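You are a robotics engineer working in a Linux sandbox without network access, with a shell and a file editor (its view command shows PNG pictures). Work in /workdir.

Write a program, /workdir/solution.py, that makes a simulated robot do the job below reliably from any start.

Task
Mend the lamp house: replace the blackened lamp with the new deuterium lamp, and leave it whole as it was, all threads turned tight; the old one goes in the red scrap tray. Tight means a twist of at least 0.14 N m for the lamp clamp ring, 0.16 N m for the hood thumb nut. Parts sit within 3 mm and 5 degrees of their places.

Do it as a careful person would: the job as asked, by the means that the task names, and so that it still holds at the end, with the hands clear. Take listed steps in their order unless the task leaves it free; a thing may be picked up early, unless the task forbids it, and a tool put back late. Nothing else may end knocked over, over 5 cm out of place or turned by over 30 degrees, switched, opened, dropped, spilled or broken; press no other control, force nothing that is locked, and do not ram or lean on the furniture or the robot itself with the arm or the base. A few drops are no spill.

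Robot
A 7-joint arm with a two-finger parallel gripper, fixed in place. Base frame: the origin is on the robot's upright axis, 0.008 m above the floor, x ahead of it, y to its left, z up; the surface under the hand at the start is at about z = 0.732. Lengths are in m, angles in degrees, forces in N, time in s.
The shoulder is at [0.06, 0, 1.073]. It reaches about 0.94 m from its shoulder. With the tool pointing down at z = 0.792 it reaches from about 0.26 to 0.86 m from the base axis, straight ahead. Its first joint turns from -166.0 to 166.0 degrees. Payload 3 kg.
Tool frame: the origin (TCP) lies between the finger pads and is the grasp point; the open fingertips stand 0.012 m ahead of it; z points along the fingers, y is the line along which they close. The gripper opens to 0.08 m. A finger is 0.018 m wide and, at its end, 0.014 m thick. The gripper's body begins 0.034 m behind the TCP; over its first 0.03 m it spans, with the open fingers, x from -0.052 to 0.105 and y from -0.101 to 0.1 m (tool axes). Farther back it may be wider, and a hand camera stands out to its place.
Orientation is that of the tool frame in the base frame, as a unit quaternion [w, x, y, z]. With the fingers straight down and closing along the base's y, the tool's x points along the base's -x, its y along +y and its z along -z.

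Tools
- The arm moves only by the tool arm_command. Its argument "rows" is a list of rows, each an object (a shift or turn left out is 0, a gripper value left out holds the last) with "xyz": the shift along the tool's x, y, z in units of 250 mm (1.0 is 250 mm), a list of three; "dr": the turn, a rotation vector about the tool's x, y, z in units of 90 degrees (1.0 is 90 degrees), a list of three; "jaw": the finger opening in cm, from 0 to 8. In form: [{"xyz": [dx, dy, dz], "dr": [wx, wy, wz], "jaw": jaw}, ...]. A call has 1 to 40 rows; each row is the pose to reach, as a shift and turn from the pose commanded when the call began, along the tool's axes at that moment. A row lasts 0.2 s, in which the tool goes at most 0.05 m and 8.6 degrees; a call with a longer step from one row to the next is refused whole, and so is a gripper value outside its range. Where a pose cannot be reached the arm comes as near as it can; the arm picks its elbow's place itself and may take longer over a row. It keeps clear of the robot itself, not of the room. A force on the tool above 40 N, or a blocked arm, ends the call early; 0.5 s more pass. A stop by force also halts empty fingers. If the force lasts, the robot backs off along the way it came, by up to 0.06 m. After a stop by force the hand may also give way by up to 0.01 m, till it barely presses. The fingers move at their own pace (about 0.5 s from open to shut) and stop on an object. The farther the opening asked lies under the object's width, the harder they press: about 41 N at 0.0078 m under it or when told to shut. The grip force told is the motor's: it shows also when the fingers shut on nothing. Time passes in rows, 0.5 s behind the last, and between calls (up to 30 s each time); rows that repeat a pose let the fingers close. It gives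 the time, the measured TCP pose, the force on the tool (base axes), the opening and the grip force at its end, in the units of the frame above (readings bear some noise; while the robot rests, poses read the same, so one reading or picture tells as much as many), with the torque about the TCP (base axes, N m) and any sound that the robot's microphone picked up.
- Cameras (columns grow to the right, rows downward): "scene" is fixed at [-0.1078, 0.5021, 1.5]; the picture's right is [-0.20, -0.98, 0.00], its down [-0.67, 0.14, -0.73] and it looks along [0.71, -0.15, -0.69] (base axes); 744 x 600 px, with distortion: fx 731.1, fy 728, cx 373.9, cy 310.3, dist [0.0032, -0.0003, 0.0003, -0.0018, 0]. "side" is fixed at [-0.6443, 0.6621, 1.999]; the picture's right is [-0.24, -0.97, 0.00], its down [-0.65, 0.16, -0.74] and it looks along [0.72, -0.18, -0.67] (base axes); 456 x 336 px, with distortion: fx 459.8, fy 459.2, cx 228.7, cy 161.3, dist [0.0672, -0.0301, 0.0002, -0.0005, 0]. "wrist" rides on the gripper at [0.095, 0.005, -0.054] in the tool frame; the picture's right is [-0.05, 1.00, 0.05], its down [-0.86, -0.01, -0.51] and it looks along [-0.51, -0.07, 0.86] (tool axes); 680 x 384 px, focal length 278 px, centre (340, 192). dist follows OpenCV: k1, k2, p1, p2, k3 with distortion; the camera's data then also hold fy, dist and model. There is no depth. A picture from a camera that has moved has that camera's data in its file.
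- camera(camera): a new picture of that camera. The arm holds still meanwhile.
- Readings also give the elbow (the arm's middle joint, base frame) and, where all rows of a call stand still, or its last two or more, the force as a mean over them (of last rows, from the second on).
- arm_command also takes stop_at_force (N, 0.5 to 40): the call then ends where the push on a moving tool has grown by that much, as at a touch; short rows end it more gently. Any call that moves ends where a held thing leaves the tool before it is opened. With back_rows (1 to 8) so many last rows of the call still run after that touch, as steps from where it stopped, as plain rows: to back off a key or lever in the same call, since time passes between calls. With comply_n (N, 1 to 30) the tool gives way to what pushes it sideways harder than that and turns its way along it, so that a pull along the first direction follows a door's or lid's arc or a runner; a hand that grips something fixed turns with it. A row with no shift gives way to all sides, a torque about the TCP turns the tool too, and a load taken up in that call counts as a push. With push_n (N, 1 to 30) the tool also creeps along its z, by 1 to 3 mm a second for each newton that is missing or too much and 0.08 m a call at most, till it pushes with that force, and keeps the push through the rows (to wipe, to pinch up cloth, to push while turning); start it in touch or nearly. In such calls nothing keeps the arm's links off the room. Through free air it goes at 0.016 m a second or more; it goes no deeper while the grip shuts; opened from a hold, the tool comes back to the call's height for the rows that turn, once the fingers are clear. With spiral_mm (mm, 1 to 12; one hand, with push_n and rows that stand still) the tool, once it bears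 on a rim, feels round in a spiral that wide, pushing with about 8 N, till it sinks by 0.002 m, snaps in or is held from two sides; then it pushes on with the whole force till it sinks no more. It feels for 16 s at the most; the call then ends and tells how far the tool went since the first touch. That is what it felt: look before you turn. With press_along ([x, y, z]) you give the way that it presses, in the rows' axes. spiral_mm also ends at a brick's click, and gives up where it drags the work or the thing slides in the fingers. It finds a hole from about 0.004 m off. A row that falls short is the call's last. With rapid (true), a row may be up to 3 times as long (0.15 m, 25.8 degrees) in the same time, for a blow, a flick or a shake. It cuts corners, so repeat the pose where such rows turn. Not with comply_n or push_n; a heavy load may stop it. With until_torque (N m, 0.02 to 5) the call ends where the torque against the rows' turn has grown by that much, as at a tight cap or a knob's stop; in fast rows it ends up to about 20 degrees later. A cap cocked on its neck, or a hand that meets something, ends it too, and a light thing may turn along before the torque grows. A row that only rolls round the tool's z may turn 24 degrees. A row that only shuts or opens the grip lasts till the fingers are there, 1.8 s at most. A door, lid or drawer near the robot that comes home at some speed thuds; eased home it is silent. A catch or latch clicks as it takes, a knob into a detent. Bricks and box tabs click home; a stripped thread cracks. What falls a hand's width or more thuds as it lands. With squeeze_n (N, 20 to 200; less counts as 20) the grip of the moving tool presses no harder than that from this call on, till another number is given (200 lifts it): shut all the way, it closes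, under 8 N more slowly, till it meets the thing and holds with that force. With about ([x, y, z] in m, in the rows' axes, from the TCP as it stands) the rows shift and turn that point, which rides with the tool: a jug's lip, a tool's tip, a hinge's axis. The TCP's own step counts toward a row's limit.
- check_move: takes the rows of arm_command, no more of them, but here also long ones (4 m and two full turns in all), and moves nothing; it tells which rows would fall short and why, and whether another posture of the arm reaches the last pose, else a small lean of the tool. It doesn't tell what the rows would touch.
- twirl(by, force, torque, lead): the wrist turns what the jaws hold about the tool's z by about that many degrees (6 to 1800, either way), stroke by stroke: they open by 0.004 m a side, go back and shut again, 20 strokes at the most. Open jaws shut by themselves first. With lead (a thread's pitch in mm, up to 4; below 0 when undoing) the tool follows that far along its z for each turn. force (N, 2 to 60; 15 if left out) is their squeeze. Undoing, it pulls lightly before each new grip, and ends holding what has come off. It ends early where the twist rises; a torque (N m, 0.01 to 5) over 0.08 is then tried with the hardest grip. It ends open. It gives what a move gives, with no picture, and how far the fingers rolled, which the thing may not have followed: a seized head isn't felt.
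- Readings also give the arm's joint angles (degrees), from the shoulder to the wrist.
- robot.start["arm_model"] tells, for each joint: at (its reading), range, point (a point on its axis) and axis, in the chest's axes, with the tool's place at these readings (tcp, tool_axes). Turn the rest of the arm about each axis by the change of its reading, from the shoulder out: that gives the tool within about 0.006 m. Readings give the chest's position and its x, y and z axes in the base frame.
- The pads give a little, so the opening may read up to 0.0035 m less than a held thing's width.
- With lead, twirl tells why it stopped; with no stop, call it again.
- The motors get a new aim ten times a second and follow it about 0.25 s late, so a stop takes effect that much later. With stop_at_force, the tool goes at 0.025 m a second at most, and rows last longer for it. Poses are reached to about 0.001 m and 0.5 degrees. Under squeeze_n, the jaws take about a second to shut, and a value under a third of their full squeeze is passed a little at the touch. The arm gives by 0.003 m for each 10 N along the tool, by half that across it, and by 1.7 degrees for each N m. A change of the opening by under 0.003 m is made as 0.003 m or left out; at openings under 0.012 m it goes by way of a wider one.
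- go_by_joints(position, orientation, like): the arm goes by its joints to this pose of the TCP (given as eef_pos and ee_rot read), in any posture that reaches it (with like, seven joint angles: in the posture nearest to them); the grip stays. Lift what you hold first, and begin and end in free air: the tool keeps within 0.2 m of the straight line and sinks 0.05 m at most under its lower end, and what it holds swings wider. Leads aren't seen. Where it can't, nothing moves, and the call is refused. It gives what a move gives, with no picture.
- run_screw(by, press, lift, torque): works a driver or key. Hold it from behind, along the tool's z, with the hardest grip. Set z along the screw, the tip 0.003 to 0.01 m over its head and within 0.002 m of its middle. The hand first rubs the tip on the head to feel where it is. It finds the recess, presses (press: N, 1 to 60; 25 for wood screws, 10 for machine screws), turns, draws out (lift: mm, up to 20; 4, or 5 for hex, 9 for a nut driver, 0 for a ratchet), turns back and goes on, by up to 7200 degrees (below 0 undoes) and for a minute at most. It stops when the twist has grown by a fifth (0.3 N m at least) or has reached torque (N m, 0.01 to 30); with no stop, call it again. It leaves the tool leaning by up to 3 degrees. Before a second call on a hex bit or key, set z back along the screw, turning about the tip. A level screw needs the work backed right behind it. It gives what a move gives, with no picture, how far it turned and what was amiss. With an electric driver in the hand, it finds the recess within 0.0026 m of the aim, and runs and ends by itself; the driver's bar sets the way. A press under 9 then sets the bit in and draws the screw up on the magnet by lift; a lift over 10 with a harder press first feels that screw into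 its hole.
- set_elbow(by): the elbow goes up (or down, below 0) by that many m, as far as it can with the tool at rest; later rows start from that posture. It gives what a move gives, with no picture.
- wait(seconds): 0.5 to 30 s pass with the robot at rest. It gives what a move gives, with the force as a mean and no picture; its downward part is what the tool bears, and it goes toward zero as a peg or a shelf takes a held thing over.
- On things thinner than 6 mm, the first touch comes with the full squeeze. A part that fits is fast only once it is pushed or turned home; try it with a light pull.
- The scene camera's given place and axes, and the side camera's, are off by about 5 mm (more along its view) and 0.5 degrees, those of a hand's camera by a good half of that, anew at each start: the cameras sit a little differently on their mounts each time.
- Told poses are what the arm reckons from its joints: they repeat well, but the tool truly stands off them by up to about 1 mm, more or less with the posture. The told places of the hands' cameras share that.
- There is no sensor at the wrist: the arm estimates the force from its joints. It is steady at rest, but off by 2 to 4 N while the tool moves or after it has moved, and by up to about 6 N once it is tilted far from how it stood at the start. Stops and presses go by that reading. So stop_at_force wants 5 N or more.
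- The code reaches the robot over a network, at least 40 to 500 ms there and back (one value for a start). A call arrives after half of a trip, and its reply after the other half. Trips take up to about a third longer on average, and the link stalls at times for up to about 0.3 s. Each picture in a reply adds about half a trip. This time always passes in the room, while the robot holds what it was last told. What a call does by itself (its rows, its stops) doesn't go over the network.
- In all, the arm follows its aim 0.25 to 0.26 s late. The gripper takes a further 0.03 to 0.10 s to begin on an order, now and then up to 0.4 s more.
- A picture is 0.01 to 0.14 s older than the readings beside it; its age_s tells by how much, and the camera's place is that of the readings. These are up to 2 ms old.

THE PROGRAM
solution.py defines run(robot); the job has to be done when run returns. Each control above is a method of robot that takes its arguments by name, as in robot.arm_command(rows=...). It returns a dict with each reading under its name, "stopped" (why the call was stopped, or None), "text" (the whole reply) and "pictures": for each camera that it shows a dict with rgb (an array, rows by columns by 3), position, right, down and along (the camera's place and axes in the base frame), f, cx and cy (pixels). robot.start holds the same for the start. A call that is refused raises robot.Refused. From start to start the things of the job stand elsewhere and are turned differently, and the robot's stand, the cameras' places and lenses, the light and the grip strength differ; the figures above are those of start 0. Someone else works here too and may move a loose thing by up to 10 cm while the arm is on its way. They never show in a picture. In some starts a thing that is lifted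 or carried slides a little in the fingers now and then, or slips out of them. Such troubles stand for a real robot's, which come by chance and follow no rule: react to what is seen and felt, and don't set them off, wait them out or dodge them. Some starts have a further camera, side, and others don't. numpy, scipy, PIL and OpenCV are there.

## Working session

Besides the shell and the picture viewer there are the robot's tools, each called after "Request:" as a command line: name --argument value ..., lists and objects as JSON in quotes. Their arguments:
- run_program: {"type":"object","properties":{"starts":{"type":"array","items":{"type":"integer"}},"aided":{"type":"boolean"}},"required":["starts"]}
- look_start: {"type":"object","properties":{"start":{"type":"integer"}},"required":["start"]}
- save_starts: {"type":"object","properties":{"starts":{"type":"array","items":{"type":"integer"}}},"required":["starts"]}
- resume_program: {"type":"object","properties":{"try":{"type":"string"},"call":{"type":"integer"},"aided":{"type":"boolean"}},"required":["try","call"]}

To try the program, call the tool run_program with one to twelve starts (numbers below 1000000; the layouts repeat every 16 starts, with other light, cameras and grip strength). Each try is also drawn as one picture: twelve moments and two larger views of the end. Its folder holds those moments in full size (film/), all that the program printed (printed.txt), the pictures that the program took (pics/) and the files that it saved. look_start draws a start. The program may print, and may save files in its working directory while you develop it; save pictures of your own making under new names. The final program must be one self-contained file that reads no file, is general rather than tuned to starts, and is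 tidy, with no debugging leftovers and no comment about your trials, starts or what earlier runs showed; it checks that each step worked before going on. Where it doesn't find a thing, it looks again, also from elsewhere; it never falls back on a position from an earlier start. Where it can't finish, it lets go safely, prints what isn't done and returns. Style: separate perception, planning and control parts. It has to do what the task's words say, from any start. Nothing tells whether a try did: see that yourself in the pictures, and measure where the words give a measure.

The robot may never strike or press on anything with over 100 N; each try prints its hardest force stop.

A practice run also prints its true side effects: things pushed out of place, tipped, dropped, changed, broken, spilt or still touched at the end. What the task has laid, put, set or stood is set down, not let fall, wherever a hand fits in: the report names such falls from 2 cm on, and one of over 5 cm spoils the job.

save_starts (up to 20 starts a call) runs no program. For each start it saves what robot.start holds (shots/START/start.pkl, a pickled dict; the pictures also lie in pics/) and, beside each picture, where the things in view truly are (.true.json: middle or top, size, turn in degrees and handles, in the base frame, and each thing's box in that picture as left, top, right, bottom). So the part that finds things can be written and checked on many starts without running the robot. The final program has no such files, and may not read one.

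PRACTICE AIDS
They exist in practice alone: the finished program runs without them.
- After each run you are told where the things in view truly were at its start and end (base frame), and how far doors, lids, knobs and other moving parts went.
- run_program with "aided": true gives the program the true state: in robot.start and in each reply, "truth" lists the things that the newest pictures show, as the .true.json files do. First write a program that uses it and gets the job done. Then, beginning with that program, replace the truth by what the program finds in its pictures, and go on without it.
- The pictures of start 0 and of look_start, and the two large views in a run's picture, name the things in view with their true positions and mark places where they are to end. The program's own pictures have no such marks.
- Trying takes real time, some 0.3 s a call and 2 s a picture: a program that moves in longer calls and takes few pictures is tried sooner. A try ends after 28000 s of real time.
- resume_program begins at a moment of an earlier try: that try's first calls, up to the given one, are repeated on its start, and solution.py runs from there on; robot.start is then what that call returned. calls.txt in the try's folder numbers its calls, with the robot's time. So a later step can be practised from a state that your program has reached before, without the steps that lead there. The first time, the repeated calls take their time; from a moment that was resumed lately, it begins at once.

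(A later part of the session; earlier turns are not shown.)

```bash
cd /workdir && cat dev/p4_plan.py dev/p5_control.py
```

```text
# =============================================================================
# Planning
# =============================================================================

DOWN = np.diag([-1.0, 1.0, -1.0])
SPINS = (-98, 210)
ARM_LENGTH, WRIST_OFFSET, TOOL_LENGTH = 0.7194, 0.088, 0.207
KNUCKLE = Shape([Cylinder(0.065, -0.06, 0.06)], grain=0.05)
MARGINS = {"base": 0.0025, "leaflet": 0.015, "holder": 0.005, "tray": 0.003, "old lamp": 0.0015, "new lamp": 0.0015}
FREE = 0.015


def azimuth(point):
    return heading(point - SHOULDER)


def tool_pose(point, spin, tilt=0.0):
    """The tool pointing down: spun against the way from the shoulder, and tilted about its closing line."""
    return Pose(point, turn("z", azimuth(point) + spin) @ DOWN @ turn("y", tilt))


def spin_for(point, closing):
    """The spin at which the fingers close along this direction."""
    return wrap(heading(closing) - 90 - azimuth(point) - np.mean(SPINS)) + np.mean(SPINS)


def spin_of(tool):
    return spin_for(tool.p, tool.R[:, 1])


def tilt_of(tool):
    return heading((-tool.R[2, 2], tool.R[2, 0]))


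def lean_of(held):
    """The tilt of the tool at which the held thing is upright."""
    return heading((-held.pose.R[2, 2], held.pose.R[0, 2]))


def to_polar(tool):
    return np.array([azimuth(tool.p), outreach(tool.p), tool.p[2], spin_of(tool), tilt_of(tool)])


def from_polar(bearing, out, z, spin, tilt):
    return tool_pose(at_height(SHOULDER + turn("z", bearing)[:, 0] * out, z), spin, tilt)


def knuckle(tool):
    """Where the wrist's middle joint lies, beside the tool's axis."""
    wrist = tool.p - TOOL_LENGTH * tool.R[:, 2]
    inward = -turn("z", azimuth(tool.p))[:, 0]
    aside = inward - (inward @ tool.R[:, 2]) * tool.R[:, 2]
    return wrist + WRIST_OFFSET * aside / length(aside)


def slack(tool):
    """How much farther the arm could stretch."""
    if not SPINS[0] <= spin_of(tool) <= SPINS[1] or outreach(tool.p) < 0.24:
        return -1.0
    return ARM_LENGTH - length(knuckle(tool) - SHOULDER)


def way_out(tool):
    """The direction in which an empty hand leaves a grasp: between upward and backward."""
    return (UP - tool.R[:, 2]) / length(UP - tool.R[:, 2])


def width_of(thing, tool):
    """The thing's width between the finger pads."""
    points = tool.local(thing.cloud)
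    beside = np.maximum(np.abs(points[:, 0]) - 0.009, np.abs(points[:, 2]) - 0.01)
    return np.ptp(points[beside < max(0, beside.min() + 0.002), 1])


def gripped(thing, tool):
    """The thing in the tool frame, once the pads have squared it and drawn it to their middle."""
    pose = tool.inverse() @ thing.pose
    line = max(pose.R.T, key=lambda axis: abs(axis[1])) if thing.shape is HOOD else pose.R[:, 2]
    pose = Pose(R=swing(line, line * ((0, 1, 0) if abs(line[1]) > 0.7 else (1, 0, 1)))) @ pose
    pivot = pose.apply(UP * np.clip(pose.local(np.zeros(3))[2], 0, thing.height))
    return thing.at(pose.shifted((0, -pivot[1], 0)))


def opening_for(thing, tool):
    return min(0.08, width_of(thing, tool) + 0.014)


class Planner:
    """Chooses poses and paths at which the hand and its load are clear of what is known."""

    def __init__(self, sight, arm):
        self.sight, self.arm = sight, arm

    def clearance(self, tool, gap, held=None):
        bodies = [hand_at(tool, gap), Thing("knuckle", KNUCKLE, Pose(knuckle(tool)))]
        if held:
            bodies.append(held.at(tool @ held.pose))
        free = min(body.bottom for body in bodies) - self.sight.level - 0.002
        for thing in self.sight.things.values():
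            cloud = thing.cloud
            for body in bodies:
                low, high = body.shape.bounds
                local = body.nominal(cloud)
                near = cloud[np.all((local > low - 0.04) & (local < high + 0.04), axis=1)]
                if len(near):
                    free = min(free, body.distance(near).min() - MARGINS.get(thing.name, 0.001))
        return free

    def lifted(self, tool, gap, most):
        """The pose raised just enough to be clear, or None."""
        rise = 0.0
        while rise <= most:
            free = self.clearance(tool.shifted(rise * UP), gap)
            if free >= 0:
                return tool.shifted(rise * UP)
            rise += 0.0002 - free
        return None

    def hover(self, tool, gap, held=None, least=0.02):
        """The nearest pose over this one from which the hand can travel."""
        way = UP if held else way_out(tool)
        for rise in np.arange(least, 0.35, 0.005):
            if self.clearance(tool.shifted(rise * way), gap, held) >= FREE:
                break
        return tool.shifted(rise * way)

    def route(self, goal, gap):
        """A path round the arm's axis that is drawn taut over whatever is in the way."""
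        start, end = to_polar(self.arm.aim), to_polar(goal)
        change = np.abs(end - start)
        steps = int(max(length((goal.p - self.arm.aim.p)[:2]) / 0.02, (change[0] + change[3] + change[4]) / 8)) + 1
        stations = np.linspace(start, end, steps + 1)
        for station in stations[1:-1]:
            while (short := FREE - self.clearance(from_polar(*station), gap, self.arm.held)) > 0:
                station[2] += short + 0.008
        for i, j in itertools.combinations(range(steps + 1), 2):
            stations[i:j + 1, 2] = np.maximum(stations[i:j + 1, 2], np.linspace(stations[i, 2], stations[j, 2], j - i + 1))
        return [from_polar(*station) for station in stations[1:-1]] + [goal]

    def effort(self, tool):
        """How unwelcome a pose is, in degrees of tilt."""
        return (abs(tilt_of(tool)) + 0.02 * abs(spin_of(tool) - spin_of(self.arm.aim))
                + 3000 * max(0, 0.012 - slack(tool)))

    # Taking

    def grasps(self, thing):
        """The tool poses that take the part, those nearest to its axis first."""
        part, axis = PARTS[thing.name], thing.pose.R[:, 2]
        grip = part.grip if axis[2] > 0.9 else min(part.grip, part.shape.height - 0.006)
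        point = thing.pose.apply(UP * thing.scale * (part.shape.height - grip if axis[2] < -0.9 else grip))
        if part.shape is HOOD:
            closings = [next(line for line in thing.pose.R.T[1::-1] if abs(line[2]) < 0.75)]
        elif abs(axis[2]) > 0.95:
            closings = [turn("z", self.sight.things["base"].pose.yaw + yaw)[:, 0] for yaw in range(0, 180, 15)]
        else:
            closings = [np.cross(UP, axis)]
        tools = [tool_pose(point, spin_for(point, side * closing), tilt)
                 for closing in closings for side in (-1, 1) for tilt in range(-30, 61, 5)]
        tools = [tool for tool in tools if slack(tool) > -0.004]
        tools.sort(key=lambda tool: 2 * angle_between(-tool.R[:, 2], axis) + self.effort(tool))
        for _, alike in itertools.groupby(tools, key=lambda tool: round(tilt_of(tool))):
            rated = []
            for tool in alike:
                gap = opening_for(thing, tool)
                if tool := self.lifted(tool, gap, 0.006):
                    rated.append((self.effort(tool) - 500 * self.elbow_room(tool, gap, thing), tool))
            yield from (tool for _, tool in sorted(rated, key=lambda pair: pair[0]))

    def elbow_room(self, tool, gap, thing):
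        """How far the hand stays from the thing's neighbours, up to 2 cm."""
        hand = hand_at(tool, gap)
        cloud = np.vstack([other.cloud for other in self.sight.things.values() if other.name != thing.name])
        cloud = cloud[(cloud[:, 2] > hand.bottom) & (np.linalg.norm(cloud - tool.p, axis=1) < 0.17)]
        return hand.distance(cloud).min(initial=0.02)

    def grasp(self, thing, target=None):
        """A grasp with which the part can be put at the target, else the best there is, else None."""
        first = None
        for tool in self.grasps(thing):
            first = first or tool
            held = thing.at(tool.inverse() @ thing.pose)
            if target is None or self.placing(held, target):
                return tool
            if not self.fits_leaning(held):
                break
        return first

    # Putting

    @staticmethod
    def fits_leaning(held):
        return held.name.endswith("lamp") or abs(lean_of(held)) < 8

    def can_put(self, tool, held):
        return slack(tool) > 0.003 and self.clearance(tool, opening_for(held, Pose())) >= 0

    def placing(self, held, target):
        """The tool pose that brings the held part to the target or to a pose that looks the same, or None."""
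        if not self.fits_leaning(held):
            return None
        options = []
        for yaw in range(0, 360, held.shape.period or 10):
            tool = target @ Pose(R=turn("z", yaw)) @ held.pose.inverse()
            if self.can_put(tool, held):
                room = self.elbow_room(tool, opening_for(held, Pose()), held)
                turned = 50 if held.shape.period and yaw else 0
                wound = -0.03 * spin_of(tool) if PARTS[held.name].thread else 0
                options.append((self.effort(tool) - 500 * room + turned + wound, tool))
        return min(options, key=lambda pair: pair[0], default=(0, None))[1]

    def spots(self, held):
        """Free places on the table, the handiest first."""
        table = self.sight.table
        clouds = [(thing.cloud[::5, :2], thing.top - self.sight.level) for thing in self.sight.things.values()]
        rated = []
        for spot in table[::3]:
            if 0.38 < outreach(spot) < 0.70:
                inland = np.sum(np.linalg.norm(table - spot, axis=1) < 0.13) / (np.pi * 6.5 ** 2)
                room = [(np.linalg.norm(cloud - spot[:2], axis=1).min() - held.radius, top) for cloud, top in clouds]
                if inland > 0.75 and min(room)[0] > 0.035:
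                    crowding = sum(max(0, (0.11 if top > 0.04 else 0.08) - free) for free, top in room)
                    rated.append((length((spot - self.arm.pose.p)[:2]) + 4 * crowding + max(0, 0.97 - inland), spot))
        return [spot for _, spot in sorted(rated, key=lambda pair: pair[0])]

    def parking(self, held):
        """The tool pose that sets the held part on the table: upright if it can, else on its side."""
        lean, settles = lean_of(held), PARTS[held.name].settles
        spins = np.arange(-90, SPINS[1], 15)
        for spot, rest, off in itertools.product(self.spots(held)[:12:3], (0, 90, 180), np.linspace(0, settles, 6)):
            tilt = lean - np.sign(lean) * (rest + off)
            liked = spin_of(self.arm.aim) if rest == 0 else 180 if lean < 0 else 0
            for spin in sorted(spins, key=lambda spin: abs(spin - liked)) if abs(tilt) < 62 else ():
                tool = held.resting(tool_pose(spot, spin, tilt).R @ held.pose.R, spot).pose @ held.pose.inverse()
                if slack(tool) > 0.02 and self.can_put(tool, held):
                    return tool
        return None

    # Threads and looks

    def sweep(self, point, gap, spin):
        """The range of spins round this one through which the hand can turn over the point."""
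        def end(step):
            reached = spin
            while SPINS[0] <= reached + step <= SPINS[1] and self.clearance(tool_pose(point, reached + step), gap) >= 0:
                reached += step
            return reached
        return end(-2), end(2)

    def viewpoint(self, point, height, spin):
        """A pose from which the hand camera looks at the point."""
        tool = from_polar(azimuth(point), np.clip(outreach(point), 0.36, 0.76), self.sight.level + height, spin, 0)
        return self.hover(tool, 0.08, self.arm.held, least=0)

    def lookouts(self, near):
        """Poses that overlook the table, beginning over this point."""
        yield self.viewpoint(near, 0.25, 90)
        for bearing, out, spin in ((0, 0.45, 0), (25, 0.7, 180), (-25, 0.7, 180), (-45, 0.5, 90), (45, 0.5, 90)):
            bearing = np.clip(azimuth(near) + bearing, -40, 120)
            yield self.viewpoint(SHOULDER + turn("z", bearing)[:, 0] * out, 0.33, spin)


# =============================================================================
# Control
# =============================================================================

RESOLUTION = 0.0001
TOUCH = 6
SNUG = 0.3


def between(start, goal, step, angle=8.0):
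    """Poses on the straight way to the goal, no farther apart than the step and the angle."""
    n = int(max(length(goal.p - start.p) / step, length(to_rotvec(start.R.T @ goal.R)) / angle)) + 1
    return [part_way(start, goal, i / n) for i in range(1, n + 1)]


class Arm:
    """The arm and its gripper: `pose` as measured, `aim` as commanded, and the part `held`, in the tool frame."""

    def __init__(self, robot):
        self.robot = robot
        self.held = None
        self.read(robot.start)
        self.aim = self.pose

    def read(self, reply):
        self.pose = Pose(reply["eef_pos"], Rotation.from_quat(np.roll(reply["ee_rot"], -1)).as_matrix())
        self.gap, self.twist, self.stopped = reply["finger_gap"], reply["moment"][2], reply.get("stopped")

    @property
    def load(self):
        return self.held.at(self.pose @ self.held.pose)

    def send(self, steps, **options):
        """Go through these tool poses; a number among them is an opening for the fingers."""
        rows, goal, spin = [], self.aim, np.zeros(3)
        for step in steps:
            if isinstance(step, Pose):
                goal = Pose(self.aim.p + np.round((step.p - self.aim.p) / RESOLUTION) * RESOLUTION, step.R)
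                short = to_rotvec(self.aim.R.T @ step.R)
                spin = min(short, short * (1 - 360 / max(length(short), 1e-6)), key=lambda way: length(way - spin))
            rows.append({"xyz": list(self.aim.local(goal.p) / 0.25), "dr": list(spin / 90)})
            if not isinstance(step, Pose):
                rows[-1]["jaw"] = 100 * step
        try:
            self.read(self.robot.arm_command(rows=rows, **options))
        except self.robot.Refused as refusal:
            raise Mishap(f"a move was refused ({refusal})") from None
        if self.stopped:
            self.aim = self.aim_at_stop(goal, spin)
        else:
            self.aim = goal if length(self.pose.p - goal.p) < 0.006 else self.pose
        if self.held and (self.gap < 0.008 or "held thing left" in (self.stopped or "")):
            raise Slip(f"the {self.held.name} slipped out of the fingers")

    def aim_at_stop(self, goal, spin):
        """The pose on the way to the goal that is as far along as the tool got."""
        shift, axis = goal.p - self.aim.p, spin / (length(spin) + 1e-6)
        return Pose(self.aim.p + shift * (shift @ (self.pose.p - self.aim.p)) / (shift @ shift + 1e-12),
                    self.aim.R @ from_rotvec(axis * (axis @ to_rotvec(self.aim.R.T @ self.pose.R))))

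    def follow(self, path):
        """Travel through free air."""
        step, angle = (0.03, 8) if self.held else (0.045, 18)
        fine = [pose for a, b in zip([self.aim, *path], path) for pose in between(a, b, step / 4, angle / 4)]
        poses = [self.aim]
        for pose, following in zip(fine, fine[1:]):
            if len(between(poses[-1], following, step, angle)) > 1:
                poses.append(pose)
        poses = poses[1:] + [path[-1]] * 2
        for first in range(0, len(poses), 40):
            self.send(poses[first:first + 40], rapid=not self.held)
            if self.stopped:
                raise Mishap(f"the arm was {self.stopped}")
        if length(self.pose.p - path[-1].p) > 0.006:
            raise Mishap("the arm fell short of its pose")
        self.aim = part_way(self.aim, self.pose, 0.15 if length(self.pose.p - self.aim.p) < 0.0015 else 0.7)

    def ease(self, goal, step=0.004, expected=None):
        """Go there gently, and tell whether something is in the way. An unexpected touch is tried twice."""
        for _ in range(5):
            before = self.pose.p
            poses = between(self.aim, goal, step, 2)
            self.send(poses[:40], stop_at_force=TOUCH)
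            if not self.stopped and len(poses) <= 40:
                return False
            if self.stopped and (length(self.pose.p - before) < 0.001
                                 or expected and length(self.pose.p - expected.p) < 0.002):
                break
        return True

    def land(self, goal):
        """Lower the tool until it bears on something; how far over the goal that was."""
        if self.aim.p[2] - goal.p[2] < 0.012 or not self.ease(goal.shifted(0.006 * UP), 0.003):
            self.ease(goal.shifted(-0.012 * UP), 0.0015, expected=goal)
        return self.pose.p[2] - goal.p[2]

    def open(self, gap):
        self.held = None
        self.send([gap])

    def shut(self, squeeze):
        self.send([0.0, self.aim], squeeze_n=squeeze)

    def shift(self, by):
        self.send(between(self.aim, self.aim.shifted(by), 0.01))


class Strokes:
    """Turns a part on its upright thread, stroke by stroke, between two spins of the hand."""

    def __init__(self, arm, thread, point, lowest, spins, gap):
        self.arm, self.thread, self.point, self.lowest, self.gap = arm, thread, np.array(point), lowest, gap
        self.low, self.high = spins

    def pose(self, spin, turned=0.0):
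        """The tool at this spin, at the height that the thread has when it is turned on by so much."""
        return tool_pose(at_height(self.point, max(self.lowest, self.climbed(turned)[2])), spin)

    def arc(self, start, end, step, follow=False):
        """Poses from one spin to another. With `follow`, they climb with the thread."""
        spins = np.linspace(start, end, int(abs(end - start) / step) + 2)[1:]
        return [self.pose(spin, (spin - start) * follow) for spin in spins]

    def climbed(self, degrees):
        return self.point + degrees / 360 * self.thread.pitch * UP

    def regrip(self, spin):
        """The steps that take hold again at this spin."""
        way = self.arc(spin_of(self.arm.aim), spin, 23)
        return [self.gap, *way, way[-1], 0.0]

    def turn_to(self, spin, step, **options):
        """Turn the part; by how much that was."""
        start = spin_of(self.arm.aim)
        self.arm.send(self.arc(start, spin, step, follow=True), rapid=step > 8, **options)
        turned = spin_of(self.arm.aim) - start
        self.point = self.climbed(turned)
        return abs(turned)

    def comes_off(self, before=()):
        """After these steps, pull lightly and tell whether the part came along."""
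        poses = [step for step in before if isinstance(step, Pose)] or [self.arm.aim]
        self.arm.send([*before, *[poses[-1].shifted(0.0035 * UP)] * 2], rapid=True)
        return self.arm.pose.p[2] - poses[-1].p[2] > 0.002

    def undo(self):
        for _ in range(int(1.6 * 0.006 / self.thread.pitch * 360 / (self.high - self.low))):
            stroke = [self.pose(spin_of(self.arm.aim)), *self.regrip(self.low),
                      *self.arc(self.low, self.high, 23, follow=True)]
            self.point = self.climbed(self.high - self.low)
            if self.comes_off(stroke):
                return
        raise Mishap("the thread does not come undone")

    def tighten(self, free_turn):
        """Run the part down until the twist shows that it is tight; how far it was turned."""
        turned, steps, idle, felt = 0.0, 0, [], []
        while turned < free_turn + 900:
            spin = spin_of(self.arm.aim)
            if spin < self.low + 3 or not idle:
                self.arm.send(self.regrip(self.high), rapid=True)
                idle.append(self.arm.twist)
            elif steps:
                turned += self.turn_to(spin - 3, 4)
                steps -= 1
                felt.append(self.arm.twist - np.median(idle))
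                if sum(twist > self.thread.tight + 0.14 for twist in felt) >= 3:
                    return turned
            else:
                hurry = turned + spin - self.low < free_turn - 180
                turned += self.turn_to(self.low, 23 if hurry else 8, until_torque=SNUG)
                if self.arm.stopped:
                    steps = 24
                else:
                    idle.append(self.arm.twist)
                    felt.clear()
        raise Mishap("the thread does not come tight")
```

```bash
cd /workdir && cat dev/p3_search.py
```

```text
def best_fit(views, guesses, freedom, others, **options):
    """Fit each guess; the best match, and the thing that has it."""
    fits = []
    for guess in guesses:
        thing = guess.at(guess.pose)
        fit(views, [thing], [freedom], others, **options)
        fits.append((np.mean([match(view, thing, others) for view in views]), thing))
    return max(fits, key=lambda find: find[0], default=(0.0, None))


def lattice(half, step):
    """Level shifts on a square grid."""
    ticks = np.arange(-int(half / step), int(half / step) + 1) * step
    return np.array([(x, y, 0.0) for x in ticks for y in ticks])


def scan(view, thing, half, reach, hidden=None, others=None):
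    """Slide the thing over a level square: its best score there, and the thing at that place."""
    edges = view.edges(thing, others)
    if len(edges.points) < 8:
        return 0.0, thing
    some = np.linspace(0, len(edges.points) - 1, min(len(edges.points), 90)).astype(int)
    normals, weights = edges.normals[some], edges.weights[some]
    bins = np.round(np.arctan2(normals[:, 1], normals[:, 0]) / np.pi * View.BINS).astype(int) % View.BINS
    shifts = lattice(half, max(1.5 * reach * view.pixel_size(thing.middle), half / 16))
    pixels = np.round(view.project(edges.points[some] + shifts[:, None])).astype(int)
    x, y = np.moveaxis(np.clip(pixels, 0, view.size - 1), -1, 0)
    seen = weights * (view.shows(pixels) if hidden is None else view.shows(pixels) & ~hidden[y, x])
    scores = np.sum(view.responses(reach)[bins, y, x] * seen, 1) / np.maximum(seen.sum(1), 0.6 * weights.sum())
    return scores.max(), thing.at(thing.pose.shifted(shifts[scores.argmax()]))


def search(view, thing, places, cell, hidden=None, count=8):
    """The likeliest postures of the thing in the squares round these places, grouped by where they are."""
    finds = []
    for place, guess in itertools.product(places, thing.postures(np.zeros(3))):
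        guess = guess.at(guess.pose.shifted(place))
        reach = int(np.clip(0.1 * thing.radius / view.pixel_size(guess.middle), 1, 3))
        finds.append(scan(view, guess, 0.6 * cell, reach, hidden))
    groups = []
    for _, found in sorted(finds, key=lambda find: -find[0])[:20 * count]:
        group = next((group for group in groups if length(group[0].middle - found.middle) < 0.025), None)
        if group is None:
            groups.append([found])
        elif len(group) < 5:
            group.append(found)
    return groups[:count]


def outreach(point):
    return length((point - SHOULDER)[:2])


def busy_places(view, mask, level, height, cell):
    """The middles of the squares of a level surface over which the mask shows something."""
    pixels = np.argwhere(mask)[::2, ::-1]
    if not len(pixels):
        return []
    cells, counts = np.unique(np.round(view.on_plane(pixels, level + height)[:, :2] / cell), axis=0, return_counts=True)
    places = [at_height(middle, level) for middle in cells[counts > 5] * cell]
    return [place for place in places if 0.22 < outreach(place) < 1.0]


def patches(view, mask, thing, level):
    """The patches of the mask that are neither too small nor too large to be the thing."""
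    _, labels, stats, middles = cv2.connectedComponentsWithStats(grown(mask, 1).astype(np.uint8))
    sizes = stats[:, 2:4].max(1) * [view.pixel_size(point) for point in view.on_plane(middles, level)]
    across = np.hypot(2 * thing.radius, thing.height)
    return mask & ((0.25 * across < sizes) & (sizes < 2 * across + 0.05))[labels]


def clutter(view, thing, hidden):
    """How much there is round the thing's outline that nothing explains, from 0 to 1."""
    band = view.cover([thing], 9) & ~view.cover([thing], 3) & ~hidden
    return min(1.0, 2 * np.sum(view.sharp & band) / (band.sum() + 1))


def is_other_lamp(view, thing):
    """Whether a lamp's glass shows blackened where it should be clear, or the other way round."""
    if thing.shape not in (OLD_LAMP, NEW_LAMP):
        return False
    shown = ~view.cover([view.hand])
    masks = view.cover([Thing("bulb", BULB, thing.pose)], 0), view.cover([thing], 8) & ~view.cover([thing])
    if min(np.sum(mask & shown) for mask in masks) < 10:
        return False
    glass, beside = (np.median(view.smooth[mask & shown], axis=0) + 1 for mask in masks)
    browner = (glass[0] - glass[2]) / glass.mean() - (beside[0] - beside[2]) / beside.mean() > 0.25
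    return (glass.mean() / beside.mean() < (1.2 if browner else 0.65)) != (thing.shape is OLD_LAMP)


class Sight:
    """What is known of the room, kept up to date from pictures."""

    def __init__(self, robot, arm):
        self.robot, self.arm = robot, arm
        self.mounts = {"wrist": np.zeros(6), "scene": np.zeros(6)}
        self.tool_from_camera = View(robot.start["pictures"]["wrist"]).told.inverse() @ arm.pose
        self.level = TABLE_ABOUT
        self.table = np.zeros((0, 3))
        self.things = {}
        self.lost = {}
        self.grip = None

    def picture(self, camera="wrist"):
        view = View(self.robot.camera(camera=camera)["pictures"][camera]).mount(self.mounts[camera])
        if camera == "wrist":
            view.hand = fingers_at(view.told @ self.tool_from_camera, self.arm.gap)
        else:
            view.hand = hand_at(self.arm.pose, self.arm.gap)
        return view

    # What is where

    def note(self, thing):
        self.lost.pop(thing.name, None)
        self.things[thing.name] = thing

    def lose(self, thing):
        self.things.pop(thing.name, None)
        self.lost[thing.name] = thing

    def others(self, thing):
        """Everything that may hide this thing."""
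        carried = [self.arm.load] if self.arm.held else []
        return [other for other in [*self.things.values(), *carried] if other.name != thing.name]

    def seated(self, name):
        """The part as it sits in the house."""
        base = self.things["base"]
        return Thing(name, PARTS[name].shape, base.pose @ Pose(np.multiply(PARTS[name].seat, base.scale)), base.scale)

    def in_house(self, thing):
        """Whether this is a part at its seat, or somewhere on its thread."""
        if thing.name not in PARTS:
            return False
        off = thing.pose.p - self.seated(thing.name).pose.p
        return length(off[:2]) < 0.003 and thing.pose.tilt < 6 and off[2] < (0.008 if PARTS[thing.name].thread else 0.003)

    def in_tray(self, thing):
        return np.all(np.abs(self.things["tray"].nominal(thing.middle)) < TRAY.bounds[1] + (-0.008, -0.008, 0.012))

    # The house and the room

    def find_house(self, view):
        """The closed house as this picture shows it, or None."""
        house = Thing("base", CLOSED_HOUSE, Pose())
        places = busy_places(view, ~view.dark & (grown(view.dark, 25) > 0), self.level, house.height / 2, 0.12)
        guesses = itertools.chain(*search(view, house, places, 0.12, count=4))
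        score, house = best_fit([view], guesses, LEVEL, (), reaches=(7, 6, 5, 4, 3, 2), scale=0.03)
        if score < 0.7:
            return None
        facing = house.pose.R[:, 1] @ (house.pose.p - SHOULDER) > 0
        return house if facing else house.at(house.pose @ Pose(R=turn("z", 180)))

    def find_leaflet(self, view):
        """Look for the leaflet that stands behind the house."""
        house = [thing for thing in self.things.values() if thing.name != "leaflet"]
        behind = self.things["base"].pose @ Pose((0, 0.18, 0))
        guesses = [Thing("leaflet", LEAFLET, behind @ Pose(R=turn("z", yaw) @ turn("x", -LEAFLET_LEAN)), size)
                   for yaw in range(-45, 46, 5) for size in np.arange(0.8, 1.11, 0.05)]
        hidden = view.cover([*house, view.hand])
        finds = sorted((scan(view, guess, 0.15, 4, hidden) for guess in guesses), key=lambda find: -find[0])
        score, leaflet = best_fit([view], [thing for _, thing in finds[:8]], SLIDING, house,
                                  reaches=(10, 8, 6, 4, 3, 2), scale=0.05)
        if score > SEEN:
            self.note(leaflet)

    def measure_house(self, views, house):
        """Fit the house and the hand camera's mounting to views from all round; the match of the parts."""
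        _, house = best_fit(views[:1], [scan(views[0], house, 0.04, 3)[1]], LEVEL, (), reaches=(8, 6, 5, 4, 3, 2))
        mount = fit(views, [house], [LEVEL], reaches=(16, 14, 12, 10, 8, 6, 4), scale=0.02, mount=self.mounts["wrist"])
        self.note(Thing("base", BASE, house.pose, house.scale))
        outside = [self.things["base"], *map(self.seated, ("hood", "left nut", "right nut"))]
        self.mounts["wrist"] = fit(views, outside, [LEVEL] * 4, reaches=(6, 5, 4, 3, 2, 2), scale=0.01, mount=mount)
        base, hood, left, right = outside
        self.level = hood.pose.p[2] - BASE_TOP * base.scale
        base.pose = Pose(at_height((left.pose.p + right.pose.p) / 2, self.level),
                         turn("z", heading(right.pose.p - left.pose.p)))
        for part in [hood, left, right, *map(self.seated, ("heat shield", "clamp ring", "old lamp"))]:
            self.note(part)
        return min(np.mean([match(view, part, outside) for view in views]) for part in outside[1:])

    def correct_height(self, rise):
        """Everything is higher by this much than the hand camera made it: so is that camera."""
        self.mounts["wrist"][:3] += self.picture().pose.R.T @ (rise * UP)
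        self.level += rise
        for thing in self.things.values():
            thing.pose = thing.pose.shifted(rise * UP)

    def align_scene(self, view):
        """Correct the fixed camera's place by the house."""
        base = self.things["base"]
        house = Thing("base", CLOSED_HOUSE, base.pose, base.scale)
        score, shown = best_fit([view], [scan(view, house, 0.04, 3)[1]], SLIDING, ())
        if score > 0.7:
            self.mounts["scene"][:3] += view.pose.R.T @ (house.pose.p - shown.pose.p)
            view.mount(self.mounts["scene"])
        return score > 0.7

    def map_table(self, views):
        """Keep the points round the house at which some picture shows the table."""
        points = self.things["base"].pose.p + lattice(0.6, 0.02)
        bare = np.zeros(len(points), bool)
        for view in views:
            pixels = np.round(view.project(points)).astype(int)
            shown = view.shows(pixels)
            bare[shown] |= (view.dark | view.cover(self.things.values(), 8))[pixels[shown, 1], pixels[shown, 0]]
        self.table = points[bare]

    # Loose things

    def finds(self, view, thing, near=None, on=None):
        """Where this picture may show the thing, on the table or `on` another: scores and things, the best first."""
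        others = self.others(thing)
        level = on.pose.p[2] + SURFACES[on.name] * on.scale if on else self.level
        hidden = view.cover([view.hand, *(other for other in others if other is not on)])
        if on:
            hidden |= view.lines([on])
        clue = (view.coloured(thing.shape.colour) if thing.shape.colour else view.sharp) & (grown(hidden, 3) == 0)
        cell = max(0.04, 1.2 * thing.radius)
        places = busy_places(view, patches(view, clue, thing, level), level, thing.height / 3, cell)
        places = [place for place in places
                  if (near is None or length((place - near)[:2]) < cell + 0.02)
                  and (on.distance([place])[0] < cell if on else self.on_table(view, place))]
        finds = []
        for group in search(view, thing, places, cell, hidden, count=5):
            score, found = best_fit([view], group, SLIDING, others, reaches=(4, 3, 2, 2),
                                    scale=0.0 if thing.name in PARTS else 0.03)
            if not on or on.distance([at_height(found.middle, level)])[0] < 0.007:
                finds.append((score * (1 - clutter(view, found, hidden)), found))
        return sorted((find for find in finds if find[0] > 0.45), key=lambda find: -find[0])

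    @staticmethod
    def on_table(view, place):
        """Whether the picture shows the dark table top round this place."""
        pixels = np.clip(np.round(view.project(place + lattice(0.06, 0.02))).astype(int), 0, view.size - 1)
        return view.dark[pixels[:, 1], pixels[:, 0]].mean() > 0.1

    def track(self, view, thing, freedom=SLIDING):
        """The thing as this picture shows it near its known place, or None."""
        others = self.others(thing)
        score, found = best_fit([view], [thing, scan(view, thing, 0.02, 2, others=others)[1]], freedom, others)
        return found if score > SEEN else None

    def spot(self, view, thing):
        """The loose thing, if this picture shows it at or near its known place."""
        found = self.track(view, thing)
        if found and clutter(view, found, view.cover([view.hand, *self.others(thing)])) < 0.5:
            return found
        return None

    def refresh(self, view):
        """Note where the loose things in plain view are, should they have been moved."""
        for thing in list(self.things.values()):
            if thing.name in ("base", "leaflet") or self.in_house(thing) or view.pixel_size(thing.middle) > 0.0012:
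                continue
            others = self.others(thing)
            if view.edges(thing, others).share > 0.7 and match(view, thing, others) < SEEN:
                found = self.spot(view, thing) or next((t for score, t in self.finds(view, thing) if score > 0.65), None)
                if found:
                    self.note(found)

    def check(self, view, name):
        """Note where the picture shows this thing; if it doesn't, the thing is lost."""
        thing = self.things[name]
        if name == "base" or self.in_house(thing):
            if not self.follow_house(view):
                raise Moved("the lamp house is not seen in its place")
            if name == "base":
                return
            score, found = self.on_seat([view], name)
            found = self.things[name] if score > 0.45 else None
        else:
            found = self.spot(view, thing)
        self.note(found) if found else self.lose(thing)

    def on_seat(self, views, name):
        """The match and the place of a part that is in the house, or anywhere on its thread."""
        part = self.seated(name)
        guesses = [part.at(part.pose.shifted(rise * UP)) for rise in ((0, 0.003, 0.006) if PARTS[name].thread else (0,))]
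        return best_fit(views, guesses, ON_AXIS, self.others(part))

    def follow_house(self, view, afar=False):
        """Keep the house and all that sits in it where the picture shows it; whether it does."""
        hood = self.things.get("hood")
        body = hood if hood and self.in_house(hood) else self.things["base"]
        house = [thing for thing in self.things.values() if thing.name == "base" or self.in_house(thing)]
        loose = [thing for thing in self.others(body) if thing not in house]
        guesses = [body.at(body.pose @ Pose(R=turn("z", yaw))) for yaw in (range(-40, 41, 8) if afar else (0,))]
        guesses = [body, *(scan(view, guess, 0.13 if afar else 0.02, 4 if afar else 2,
                                others=None if afar else self.others(body))[1] for guess in guesses)]
        fits = []
        for guess in guesses:
            motion = guess.pose @ body.pose.inverse()
            moved = [thing.at(motion @ thing.pose) for thing in house]
            fits.append(best_fit([view], [guess], SLIDING, loose + moved, reaches=(8, 6) * afar + (5, 4, 3, 2, 2)))
        score, found = max(fits, key=lambda find: find[0])
        if score < (0.7 if afar else 0.5):
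            return False
        if np.abs(found.cloud - body.cloud).max() < 0.002:
            found.pose = part_way(body.pose, found.pose, np.clip(3 * (score - 0.7), 0, 0.7))
        motion = found.pose @ body.pose.inverse()
        for thing in house:
            self.note(thing.at(motion @ thing.pose))
        return True

    def guesses(self, view, thing):
        """Where to look closer for a lost thing: in its seat, on the table, and on what stands there."""
        if thing.name in PARTS and length((thing.middle - self.seated(thing.name).middle)[:2]) < 0.03:
            score, found = self.on_seat([view], thing.name)
            if score > SEEN:
                yield found
        for on in [None, *(other for other in self.others(thing) if other.name in SURFACES)]:
            yield from [found for _, found in self.finds(view, thing, on=on)[:2]]

    def identify(self, views, guess):
        """The thing as these close views show it near the guessed place, or None."""
        others = self.others(guess)
        guesses = [guess, *(found for view in views for _, found in self.finds(view, guess, near=guess.middle)[:3])]
        score, found = best_fit(views, guesses, SLIDING, others)
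        if score < 0.7:
            score, found = best_fit(views, guesses, LOOSE, others, reaches=(9, 7, 5, 4, 3, 2, 2))
        return found if score > SEEN and not all(is_other_lamp(view, found) for view in views) else None

    # The part in the hand

    def learn_grip(self, view):
        """Keep how the held part looks before it is lifted."""
        tool, held = view.hand.pose, self.arm.held
        score, shown = best_fit([view], [held.at(tool @ held.pose)], ALONG_FINGERS, self.others(held), axes=tool.R)
        self.grip = score, tool.inverse() @ shown.pose

    def follow_grip(self, view):
        """If the held part has slid in the fingers, note how it lies now; whether it has."""
        tool, held, (clear, before) = view.hand.pose, self.arm.held, self.grip
        others = self.others(held)
        still = match(view, held.at(tool @ before), others)
        if still > 0.75 * clear:
            return False

        def best(slides, freedom):
            guesses = [held.at(tool @ Pose((x, 0, z), turn("y", angle)) @ before) for x, z, angle in slides]
            return best_fit([view], guesses, freedom, others, axes=tool.R, reaches=(7, 5, 3, 2, 2))

        straight = best([(0, z, 0) for z in np.arange(-0.003, 0.013, 0.003)], ALONG_FINGERS)
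        askew = best(itertools.product((-0.004, 0, 0.004), (0, 0.004), (-10, 0, 10)), BETWEEN_FINGERS)
        score, found = askew if askew[0] > straight[0] + 0.2 and straight[0] < 0.75 * clear else straight
        if score < max(SEEN, still + 0.15):
            return False
        self.grip = score, tool.inverse() @ found.pose
        self.arm.held = held.at(self.grip[1] @ before.inverse() @ held.pose)
        return True
```

```bash
cd /workdir && cat dev/p2_percept.py; cat dev/build.py dev/lg.sh dev/ed.py; ls dev
```

```text
# =============================================================================
# Perception
# =============================================================================

MOUNT_ERROR = np.array([0.003, 0.003, 0.003, 0.3, 0.3, 0.3])
SEEN = 0.55

# Freedoms of a fit: standard deviations of the three shifts and the three turns.
SLIDING = (0.01, 0.01, 0, 0, 0, 10)
LEVEL = (0.01, 0.01, 0.004, 0, 0, 10)
ON_AXIS = (0.0003, 0.0003, 0.003, 0, 0, 1)
LOOSE = (0.01, 0.01, 0.004, 4, 4, 10)
ALONG_FINGERS = (0.0001, 0.0003, 0.003, 0, 0, 0.1)
BETWEEN_FINGERS = (0.003, 0.0003, 0.002, 0.3, 4, 0.5)

Edges = namedtuple("Edges", "points pixels normals weights share")


class View:
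    """A picture with its camera. `hand` is the gripper as it stood then."""

    BINS = 8

    def __init__(self, picture):
        self.rgb = np.asarray(picture["rgb"], np.uint8)
        self.size = np.array(self.rgb.shape[1::-1])
        self.focal = np.array([picture["f"], picture.get("fy", picture["f"])], float)
        self.centre = np.array([picture["cx"], picture["cy"]], float) - 0.5
        self.dist = np.array(picture["dist"], float) if picture.get("dist") is not None else np.zeros(5)
        axes = np.array([picture["right"], picture["down"], picture["along"]], float).T
        self.told = Pose(picture["position"], Rotation.from_matrix(axes).as_matrix())
        self.pose = self.told
        self.hand = None
        self._responses = {}

    def mount(self, error):
        """Correct the camera's place by a shift and a turn in its own axes."""
        self.pose = self.told @ Pose(error[:3], from_rotvec(error[3:]))
        return self

    def project(self, points):
        local = self.pose.local(points)
        xy = np.clip(local[..., :2] / np.maximum(local[..., 2:], 1e-3), -3, 3)
        if self.dist.any():
            k1, k2, p1, p2, k3 = self.dist
            x, y = xy[..., 0], xy[..., 1]
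            r2 = np.minimum(x * x + y * y, 1.0)
            radial = 1 + r2 * (k1 + r2 * (k2 + r2 * k3))
            xy = np.stack([x * radial + 2 * p1 * x * y + p2 * (r2 + 2 * x * x),
                           y * radial + 2 * p2 * x * y + p1 * (r2 + 2 * y * y)], -1)
        return xy * self.focal + self.centre

    def on_plane(self, pixels, z):
        """Where the rays through these pixels meet the level plane at height z."""
        xy = ((np.asarray(pixels, float) - self.centre) / self.focal).reshape(-1, 1, 2)
        xy = cv2.undistortPoints(xy, np.eye(3), self.dist)[:, 0]
        rays = np.column_stack([xy, np.ones(len(xy))]) @ self.pose.R.T
        return self.pose.p + rays * (z - self.pose.p[2]) / np.minimum(rays[:, 2:], -1e-3)

    def shows(self, pixels, border=3):
        return np.all((pixels >= border) & (pixels <= self.size - 1 - border), axis=-1)

    def pixel_size(self, point):
        return max(self.pose.local(point)[2], 0.02) / self.focal[0]

    @staticmethod
    def sample(image, pixels):
        pixels = pixels.astype(np.float32)
        return cv2.remap(image, pixels[..., 0], pixels[..., 1], cv2.INTER_LINEAR, borderMode=cv2.BORDER_REPLICATE)

    @cached_property
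    def smooth(self):
        return cv2.GaussianBlur(self.rgb.astype(np.float32), (0, 0), 0.7)

    @cached_property
    def hsv(self):
        return cv2.cvtColor(cv2.GaussianBlur(self.smooth, (0, 0), 0.8) / 255, cv2.COLOR_RGB2HSV)

    def coloured(self, colour):
        hue, leeway, saturation = colour
        return (np.abs(wrap(self.hsv[..., 0] - hue)) < leeway) & (self.hsv[..., 1] > saturation)

    @cached_property
    def dark(self):
        """A mask of the wide dark areas, such as the bare table."""
        grey = self.smooth.mean(2).astype(np.uint8)
        mask = cv2.threshold(grey, 0, 1, cv2.THRESH_BINARY_INV | cv2.THRESH_OTSU)[1]
        return cv2.morphologyEx(mask, cv2.MORPH_OPEN, np.ones((13, 13), np.uint8)) > 0

    @cached_property
    def tensor(self):
        """Per pixel: the colour gradient's xx, xy and yy, and the slope of a faint edge there."""
        gx = cv2.Sobel(self.smooth, cv2.CV_32F, 1, 0, scale=1 / 8)
        gy = cv2.Sobel(self.smooth, cv2.CV_32F, 0, 1, scale=1 / 8)
        xx, xy, yy = (gx * gx).mean(2), (gx * gy).mean(2), (gy * gy).mean(2)
        grain = np.sqrt(np.percentile(xx + yy, 35))
        return np.dstack([xx, xy, yy, 0.8 * grain + 0.012 * self.smooth.mean(2) + 0.2]).astype(np.float32)

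    @cached_property
    def sharp(self):
        """A mask of the pixels on clear edges."""
        xx, _, yy, faint = np.moveaxis(self.tensor, -1, 0)
        return np.sqrt(xx + yy) > 2.5 * faint

    @staticmethod
    def slopes(tensor, nx, ny):
        """The slope across an edge with this normal, and how edge-like it is (0 to 1)."""
        xx, xy, yy, faint = np.moveaxis(tensor, -1, 0)
        across = np.maximum(xx * nx * nx + 2 * xy * nx * ny + yy * ny * ny, 0)
        excess = np.maximum(np.sqrt(across) - 1.5 * np.sqrt(np.maximum(xx + yy - across, 0)), 0) / faint
        return np.sqrt(across), excess ** 2 / (1 + excess ** 2)

    def profiles(self, edges, offsets):
        pixels = edges.pixels[:, None] + offsets[None, :, None] * edges.normals[:, None]
        return self.slopes(self.sample(self.tensor, pixels), edges.normals[:, :1], edges.normals[:, 1:])

    def responses(self, reach):
        """For each direction: how edge-like the picture is within `reach` pixels."""
        if reach not in self._responses:
            calm = cv2.GaussianBlur(self.tensor, (0, 0), 0.8)
            self._responses[reach] = np.array([
                cv2.blur(grown(self.slopes(calm, np.cos(a), np.sin(a))[1], reach), (3, 3))
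                for a in np.arange(self.BINS) * np.pi / self.BINS])
        return self._responses[reach]

    def edges(self, thing, others=None):
        """The thing's edges in this picture. With `others`, only those that are in plain view."""
        points, tangents, weights = thing.outline(self.pose.p)
        pixels = self.project(points)
        along = self.project(points + 1e-4 * tangents) - pixels
        stretch = np.linalg.norm(along, axis=1) + 1e-9
        normals = along[:, ::-1] * [-1, 1] / stretch[:, None]
        weights = weights * np.minimum(stretch * self.pixel_size(thing.middle) / 1e-4, 1)
        seen = np.ones(len(points), bool)
        if others is not None:
            seen = self.shows(pixels)
            nearer = points + 0.015 * (self.pose.p - points)
            for other in others:
                if other.name != thing.name:
                    seen &= ~other.blocks(nearer, self.pose.p, 0.0008)
            if self.hand is not None:
                seen &= ~self.hand.blocks(points, self.pose.p, 0.001)
        return Edges(points[seen], pixels[seen], normals[seen], weights[seen],
                     weights[seen].sum() / (weights.sum() + 1e-9))

    def cover(self, things, grow=3):
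        """A mask of the pixels that these things take up."""
        mask = np.zeros(self.rgb.shape[:2], np.uint8)
        for thing in things:
            for solid in thing.shape.solids:
                points = thing.pose.apply(solid.surface(0.02) * thing.scale)
                points = points[self.pose.local(points)[:, 2] > 0.01]
                if len(points):
                    cv2.fillConvexPoly(mask, cv2.convexHull(np.round(self.project(points)).astype(np.int32)), 1)
        return grown(mask, grow) > 0

    def lines(self, things, grow=2):
        """A mask of the pixels on the edges of these things."""
        mask = np.zeros(self.rgb.shape[:2], np.uint8)
        for thing in things:
            x, y = np.round(self.edges(thing, things).pixels).astype(int).T
            mask[y, x] = 1
        return grown(mask, grow) > 0


def grown(image, pixels):
    return cv2.dilate(image.astype(np.float32), np.ones((2 * pixels + 1, 2 * pixels + 1), np.uint8))


def match(view, thing, others):
    """How well the picture bears out the thing's edges and colour, from 0 to 1."""
    edges = view.edges(thing, others)
    if len(edges.points) < 8:
        return 0.0
    found = view.profiles(edges, np.linspace(-1, 1, 5))[1].max(1)
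    score = np.average(found, weights=edges.weights + 1e-9) * min(1, edges.share / 0.3)
    if thing.shape.colour:
        score *= min(1, view.coloured(thing.shape.colour)[view.cover([thing], 0)].mean() / 0.1)
    return float(score)


def nearest_edges(view, edges, reach):
    """Along each normal: the offset in pixels of the likeliest edge, and its strength."""
    step = 0.5
    offsets = np.arange(-reach, reach + step / 2, step)
    slope, strength = view.profiles(edges, offsets)
    slope = cv2.GaussianBlur(slope, (5, 1), 0.9)
    peak = np.zeros(slope.shape, bool)
    peak[:, 1:-1] = (slope[:, 1:-1] >= slope[:, :-2]) & (slope[:, 1:-1] > slope[:, 2:])
    merit = peak * strength * np.sqrt(slope) * np.exp(-0.5 * (offsets / (0.6 * reach)) ** 2)
    best = np.clip(merit.argmax(1), 1, len(offsets) - 2)
    rows = np.arange(len(best))
    before, top, after = slope[rows, best - 1], slope[rows, best], slope[rows, best + 1]
    between = np.clip(0.5 * (after - before) / np.maximum(2 * top - before - after, 1e-6), -1, 1)
    return offsets[best] + step * between, (peak * strength)[rows, best]


def fit(views, things, freedoms, others=(), reaches=(5, 4, 3, 2, 2), axes=np.eye(3), scale=0.0, mount=None):
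    """Move the things until their edges lie on those in the pictures.

    A freedom gives how far a thing may shift along and turn about `axes` (six
    standard deviations; 0 holds it). `scale` does that for their common size.
    With `mount`, the hand camera's mounting error is fitted too, and returned.
    """
    sigma = np.concatenate([*freedoms, [scale], MOUNT_ERROR if mount is not None else np.zeros(6)])
    total = np.zeros(len(sigma))
    if mount is not None:
        total[-6:] = mount / MOUNT_ERROR
    degree = np.pi / 180
    for reach in reaches:
        rows, offsets, weights = [], [], []
        for view, (k, thing) in itertools.product(views, enumerate(things)):
            edges = view.edges(thing, [*things, *others])
            if len(edges.points) < 6:
                continue
            offset, strength = nearest_edges(view, edges, reach)
            pull = np.stack([np.sum((view.project(edges.points + 1e-5 * e) - edges.pixels) * edges.normals, 1)
                             for e in np.eye(3)], 1) / 1e-5
            row = np.zeros((len(offset), len(sigma)))
            row[:, 6 * k:6 * k + 3] = pull @ axes
            row[:, 6 * k + 3:6 * k + 6] = np.cross(edges.points - thing.middle, pull) @ axes * degree
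            row[:, -7] = np.sum((edges.points - thing.pose.p) * pull, 1)
            row[:, -6:-3] = -pull @ view.pose.R
            row[:, -3:] = -np.cross(edges.points - view.pose.p, pull) @ view.pose.R * degree
            rows.append(row * sigma)
            offsets.append(offset)
            weights.append(strength * edges.weights)
        if not rows:
            break
        rows, offsets, weights = np.vstack(rows), np.concatenate(offsets), np.concatenate(weights)
        change = np.zeros(len(sigma))
        for tolerance in reach * np.array([1.0, 0.5, 0.3, 0.25]):
            trust = weights / (1 + ((offsets - rows @ change) / tolerance) ** 2)
            change = np.linalg.solve(rows.T @ (rows * trust[:, None]) + np.eye(len(sigma)),
                                     rows.T @ (trust * offsets) - total)
        total += change
        change *= sigma
        for k, thing in enumerate(things):
            shift, spin = axes @ change[6 * k:6 * k + 3], from_rotvec(axes @ change[6 * k + 3:6 * k + 6])
            thing.pose = Pose(thing.middle + shift + spin @ (thing.pose.p - thing.middle), spin @ thing.pose.R)
            thing.scale *= 1 + change[-7]
        if mount is not None:
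            mount = total[-6:] * MOUNT_ERROR
            for view in views:
                view.mount(mount)
    return mount


# build.py final | build.py dev [last=N] [state=runs/X/stateN.pkl] [hook=file]
import sys,glob,base64,pickle
o=dict(a.split('=') for a in sys.argv[2:])
s=''.join(open(f).read() for f in sorted(glob.glob('/workdir/dev/p[0-9]_*.py')))
if sys.argv[1]=='dev':
    st=open(o['state'],'rb').read() if 'state' in o else None
    if st: print('resume at call',pickle.loads(st)['n'])
    s+=open('/workdir/dev/debug.py').read()+f"LAST = {o.get('last')}\nSTATE = {st and base64.b64encode(st)!r}\n"
    if 'hook' in o: s+=open(o['hook']).read()
open('/workdir/solution.py','w').write(s); compile(s,'solution.py','exec'); print(s.count('\n'),'lines')
#!/bin/bash
# lg.sh run from to  (line numbers): compact log
sed -n "$2,$3p" /workdir/runs/$1/log.txt | sed -E "s/ cpu=0\.[0-9]//; s/\{'stop_at_force': 6\}/E/; s/stopped in row ([0-9]+): the force on the tool changed.*/TOUCH\1/; s/ t=[0-9]+\]/]/; s/ +/ /g; s/ tilt=-?0( |$)/ /; s/ g=0\.[0-9]//" | cut -c1-${4:-170}
def sub(fn,a,b,n=1):
    fn='/workdir/dev/'+fn
    s=open(fn).read(); assert s.count(a)>=1,(fn,a); assert n==0 or s.count(a)==n,(fn,a,s.count(a)); open(fn,'w').write(s.replace(a,b))
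def method(fn,name,new,indent='    '):
    """replace a whole def (with decorators not included)"""
    import re
    fn='/workdir/dev/'+fn; s=open(fn).read()
    m=list(re.finditer(r'^'+indent+r'def '+name+r'\(.*?\n(?=\n*(?:'+(indent+r'\S|' if indent else '')+r'\S|\Z))',s,re.S|re.M)); assert len(m)==1,(name,len(m))
    m=m[0]; open(fn,'w').write(s[:m.start()]+(new.strip('\n')+'\n' if new.strip() else '')+(s[m.end():] if new.strip() else s[m.end():].lstrip('\n')))
build.py
debug.py
dims.py
e1.py
e10.py
e11.py
e2.py
e3.py
e4.py
e5.py
e6.py
e7.py
e8.py
e9.py
ed.py
hand.py
held.py
lg.sh
lib.py
mont.py
p0_head.py
p1_shapes.py
p2_percept.py
p3_search.py
p4_plan.py
p5_control.py
p6_job.py
summ.py
tools.py
xlib.py
ylib.py
```

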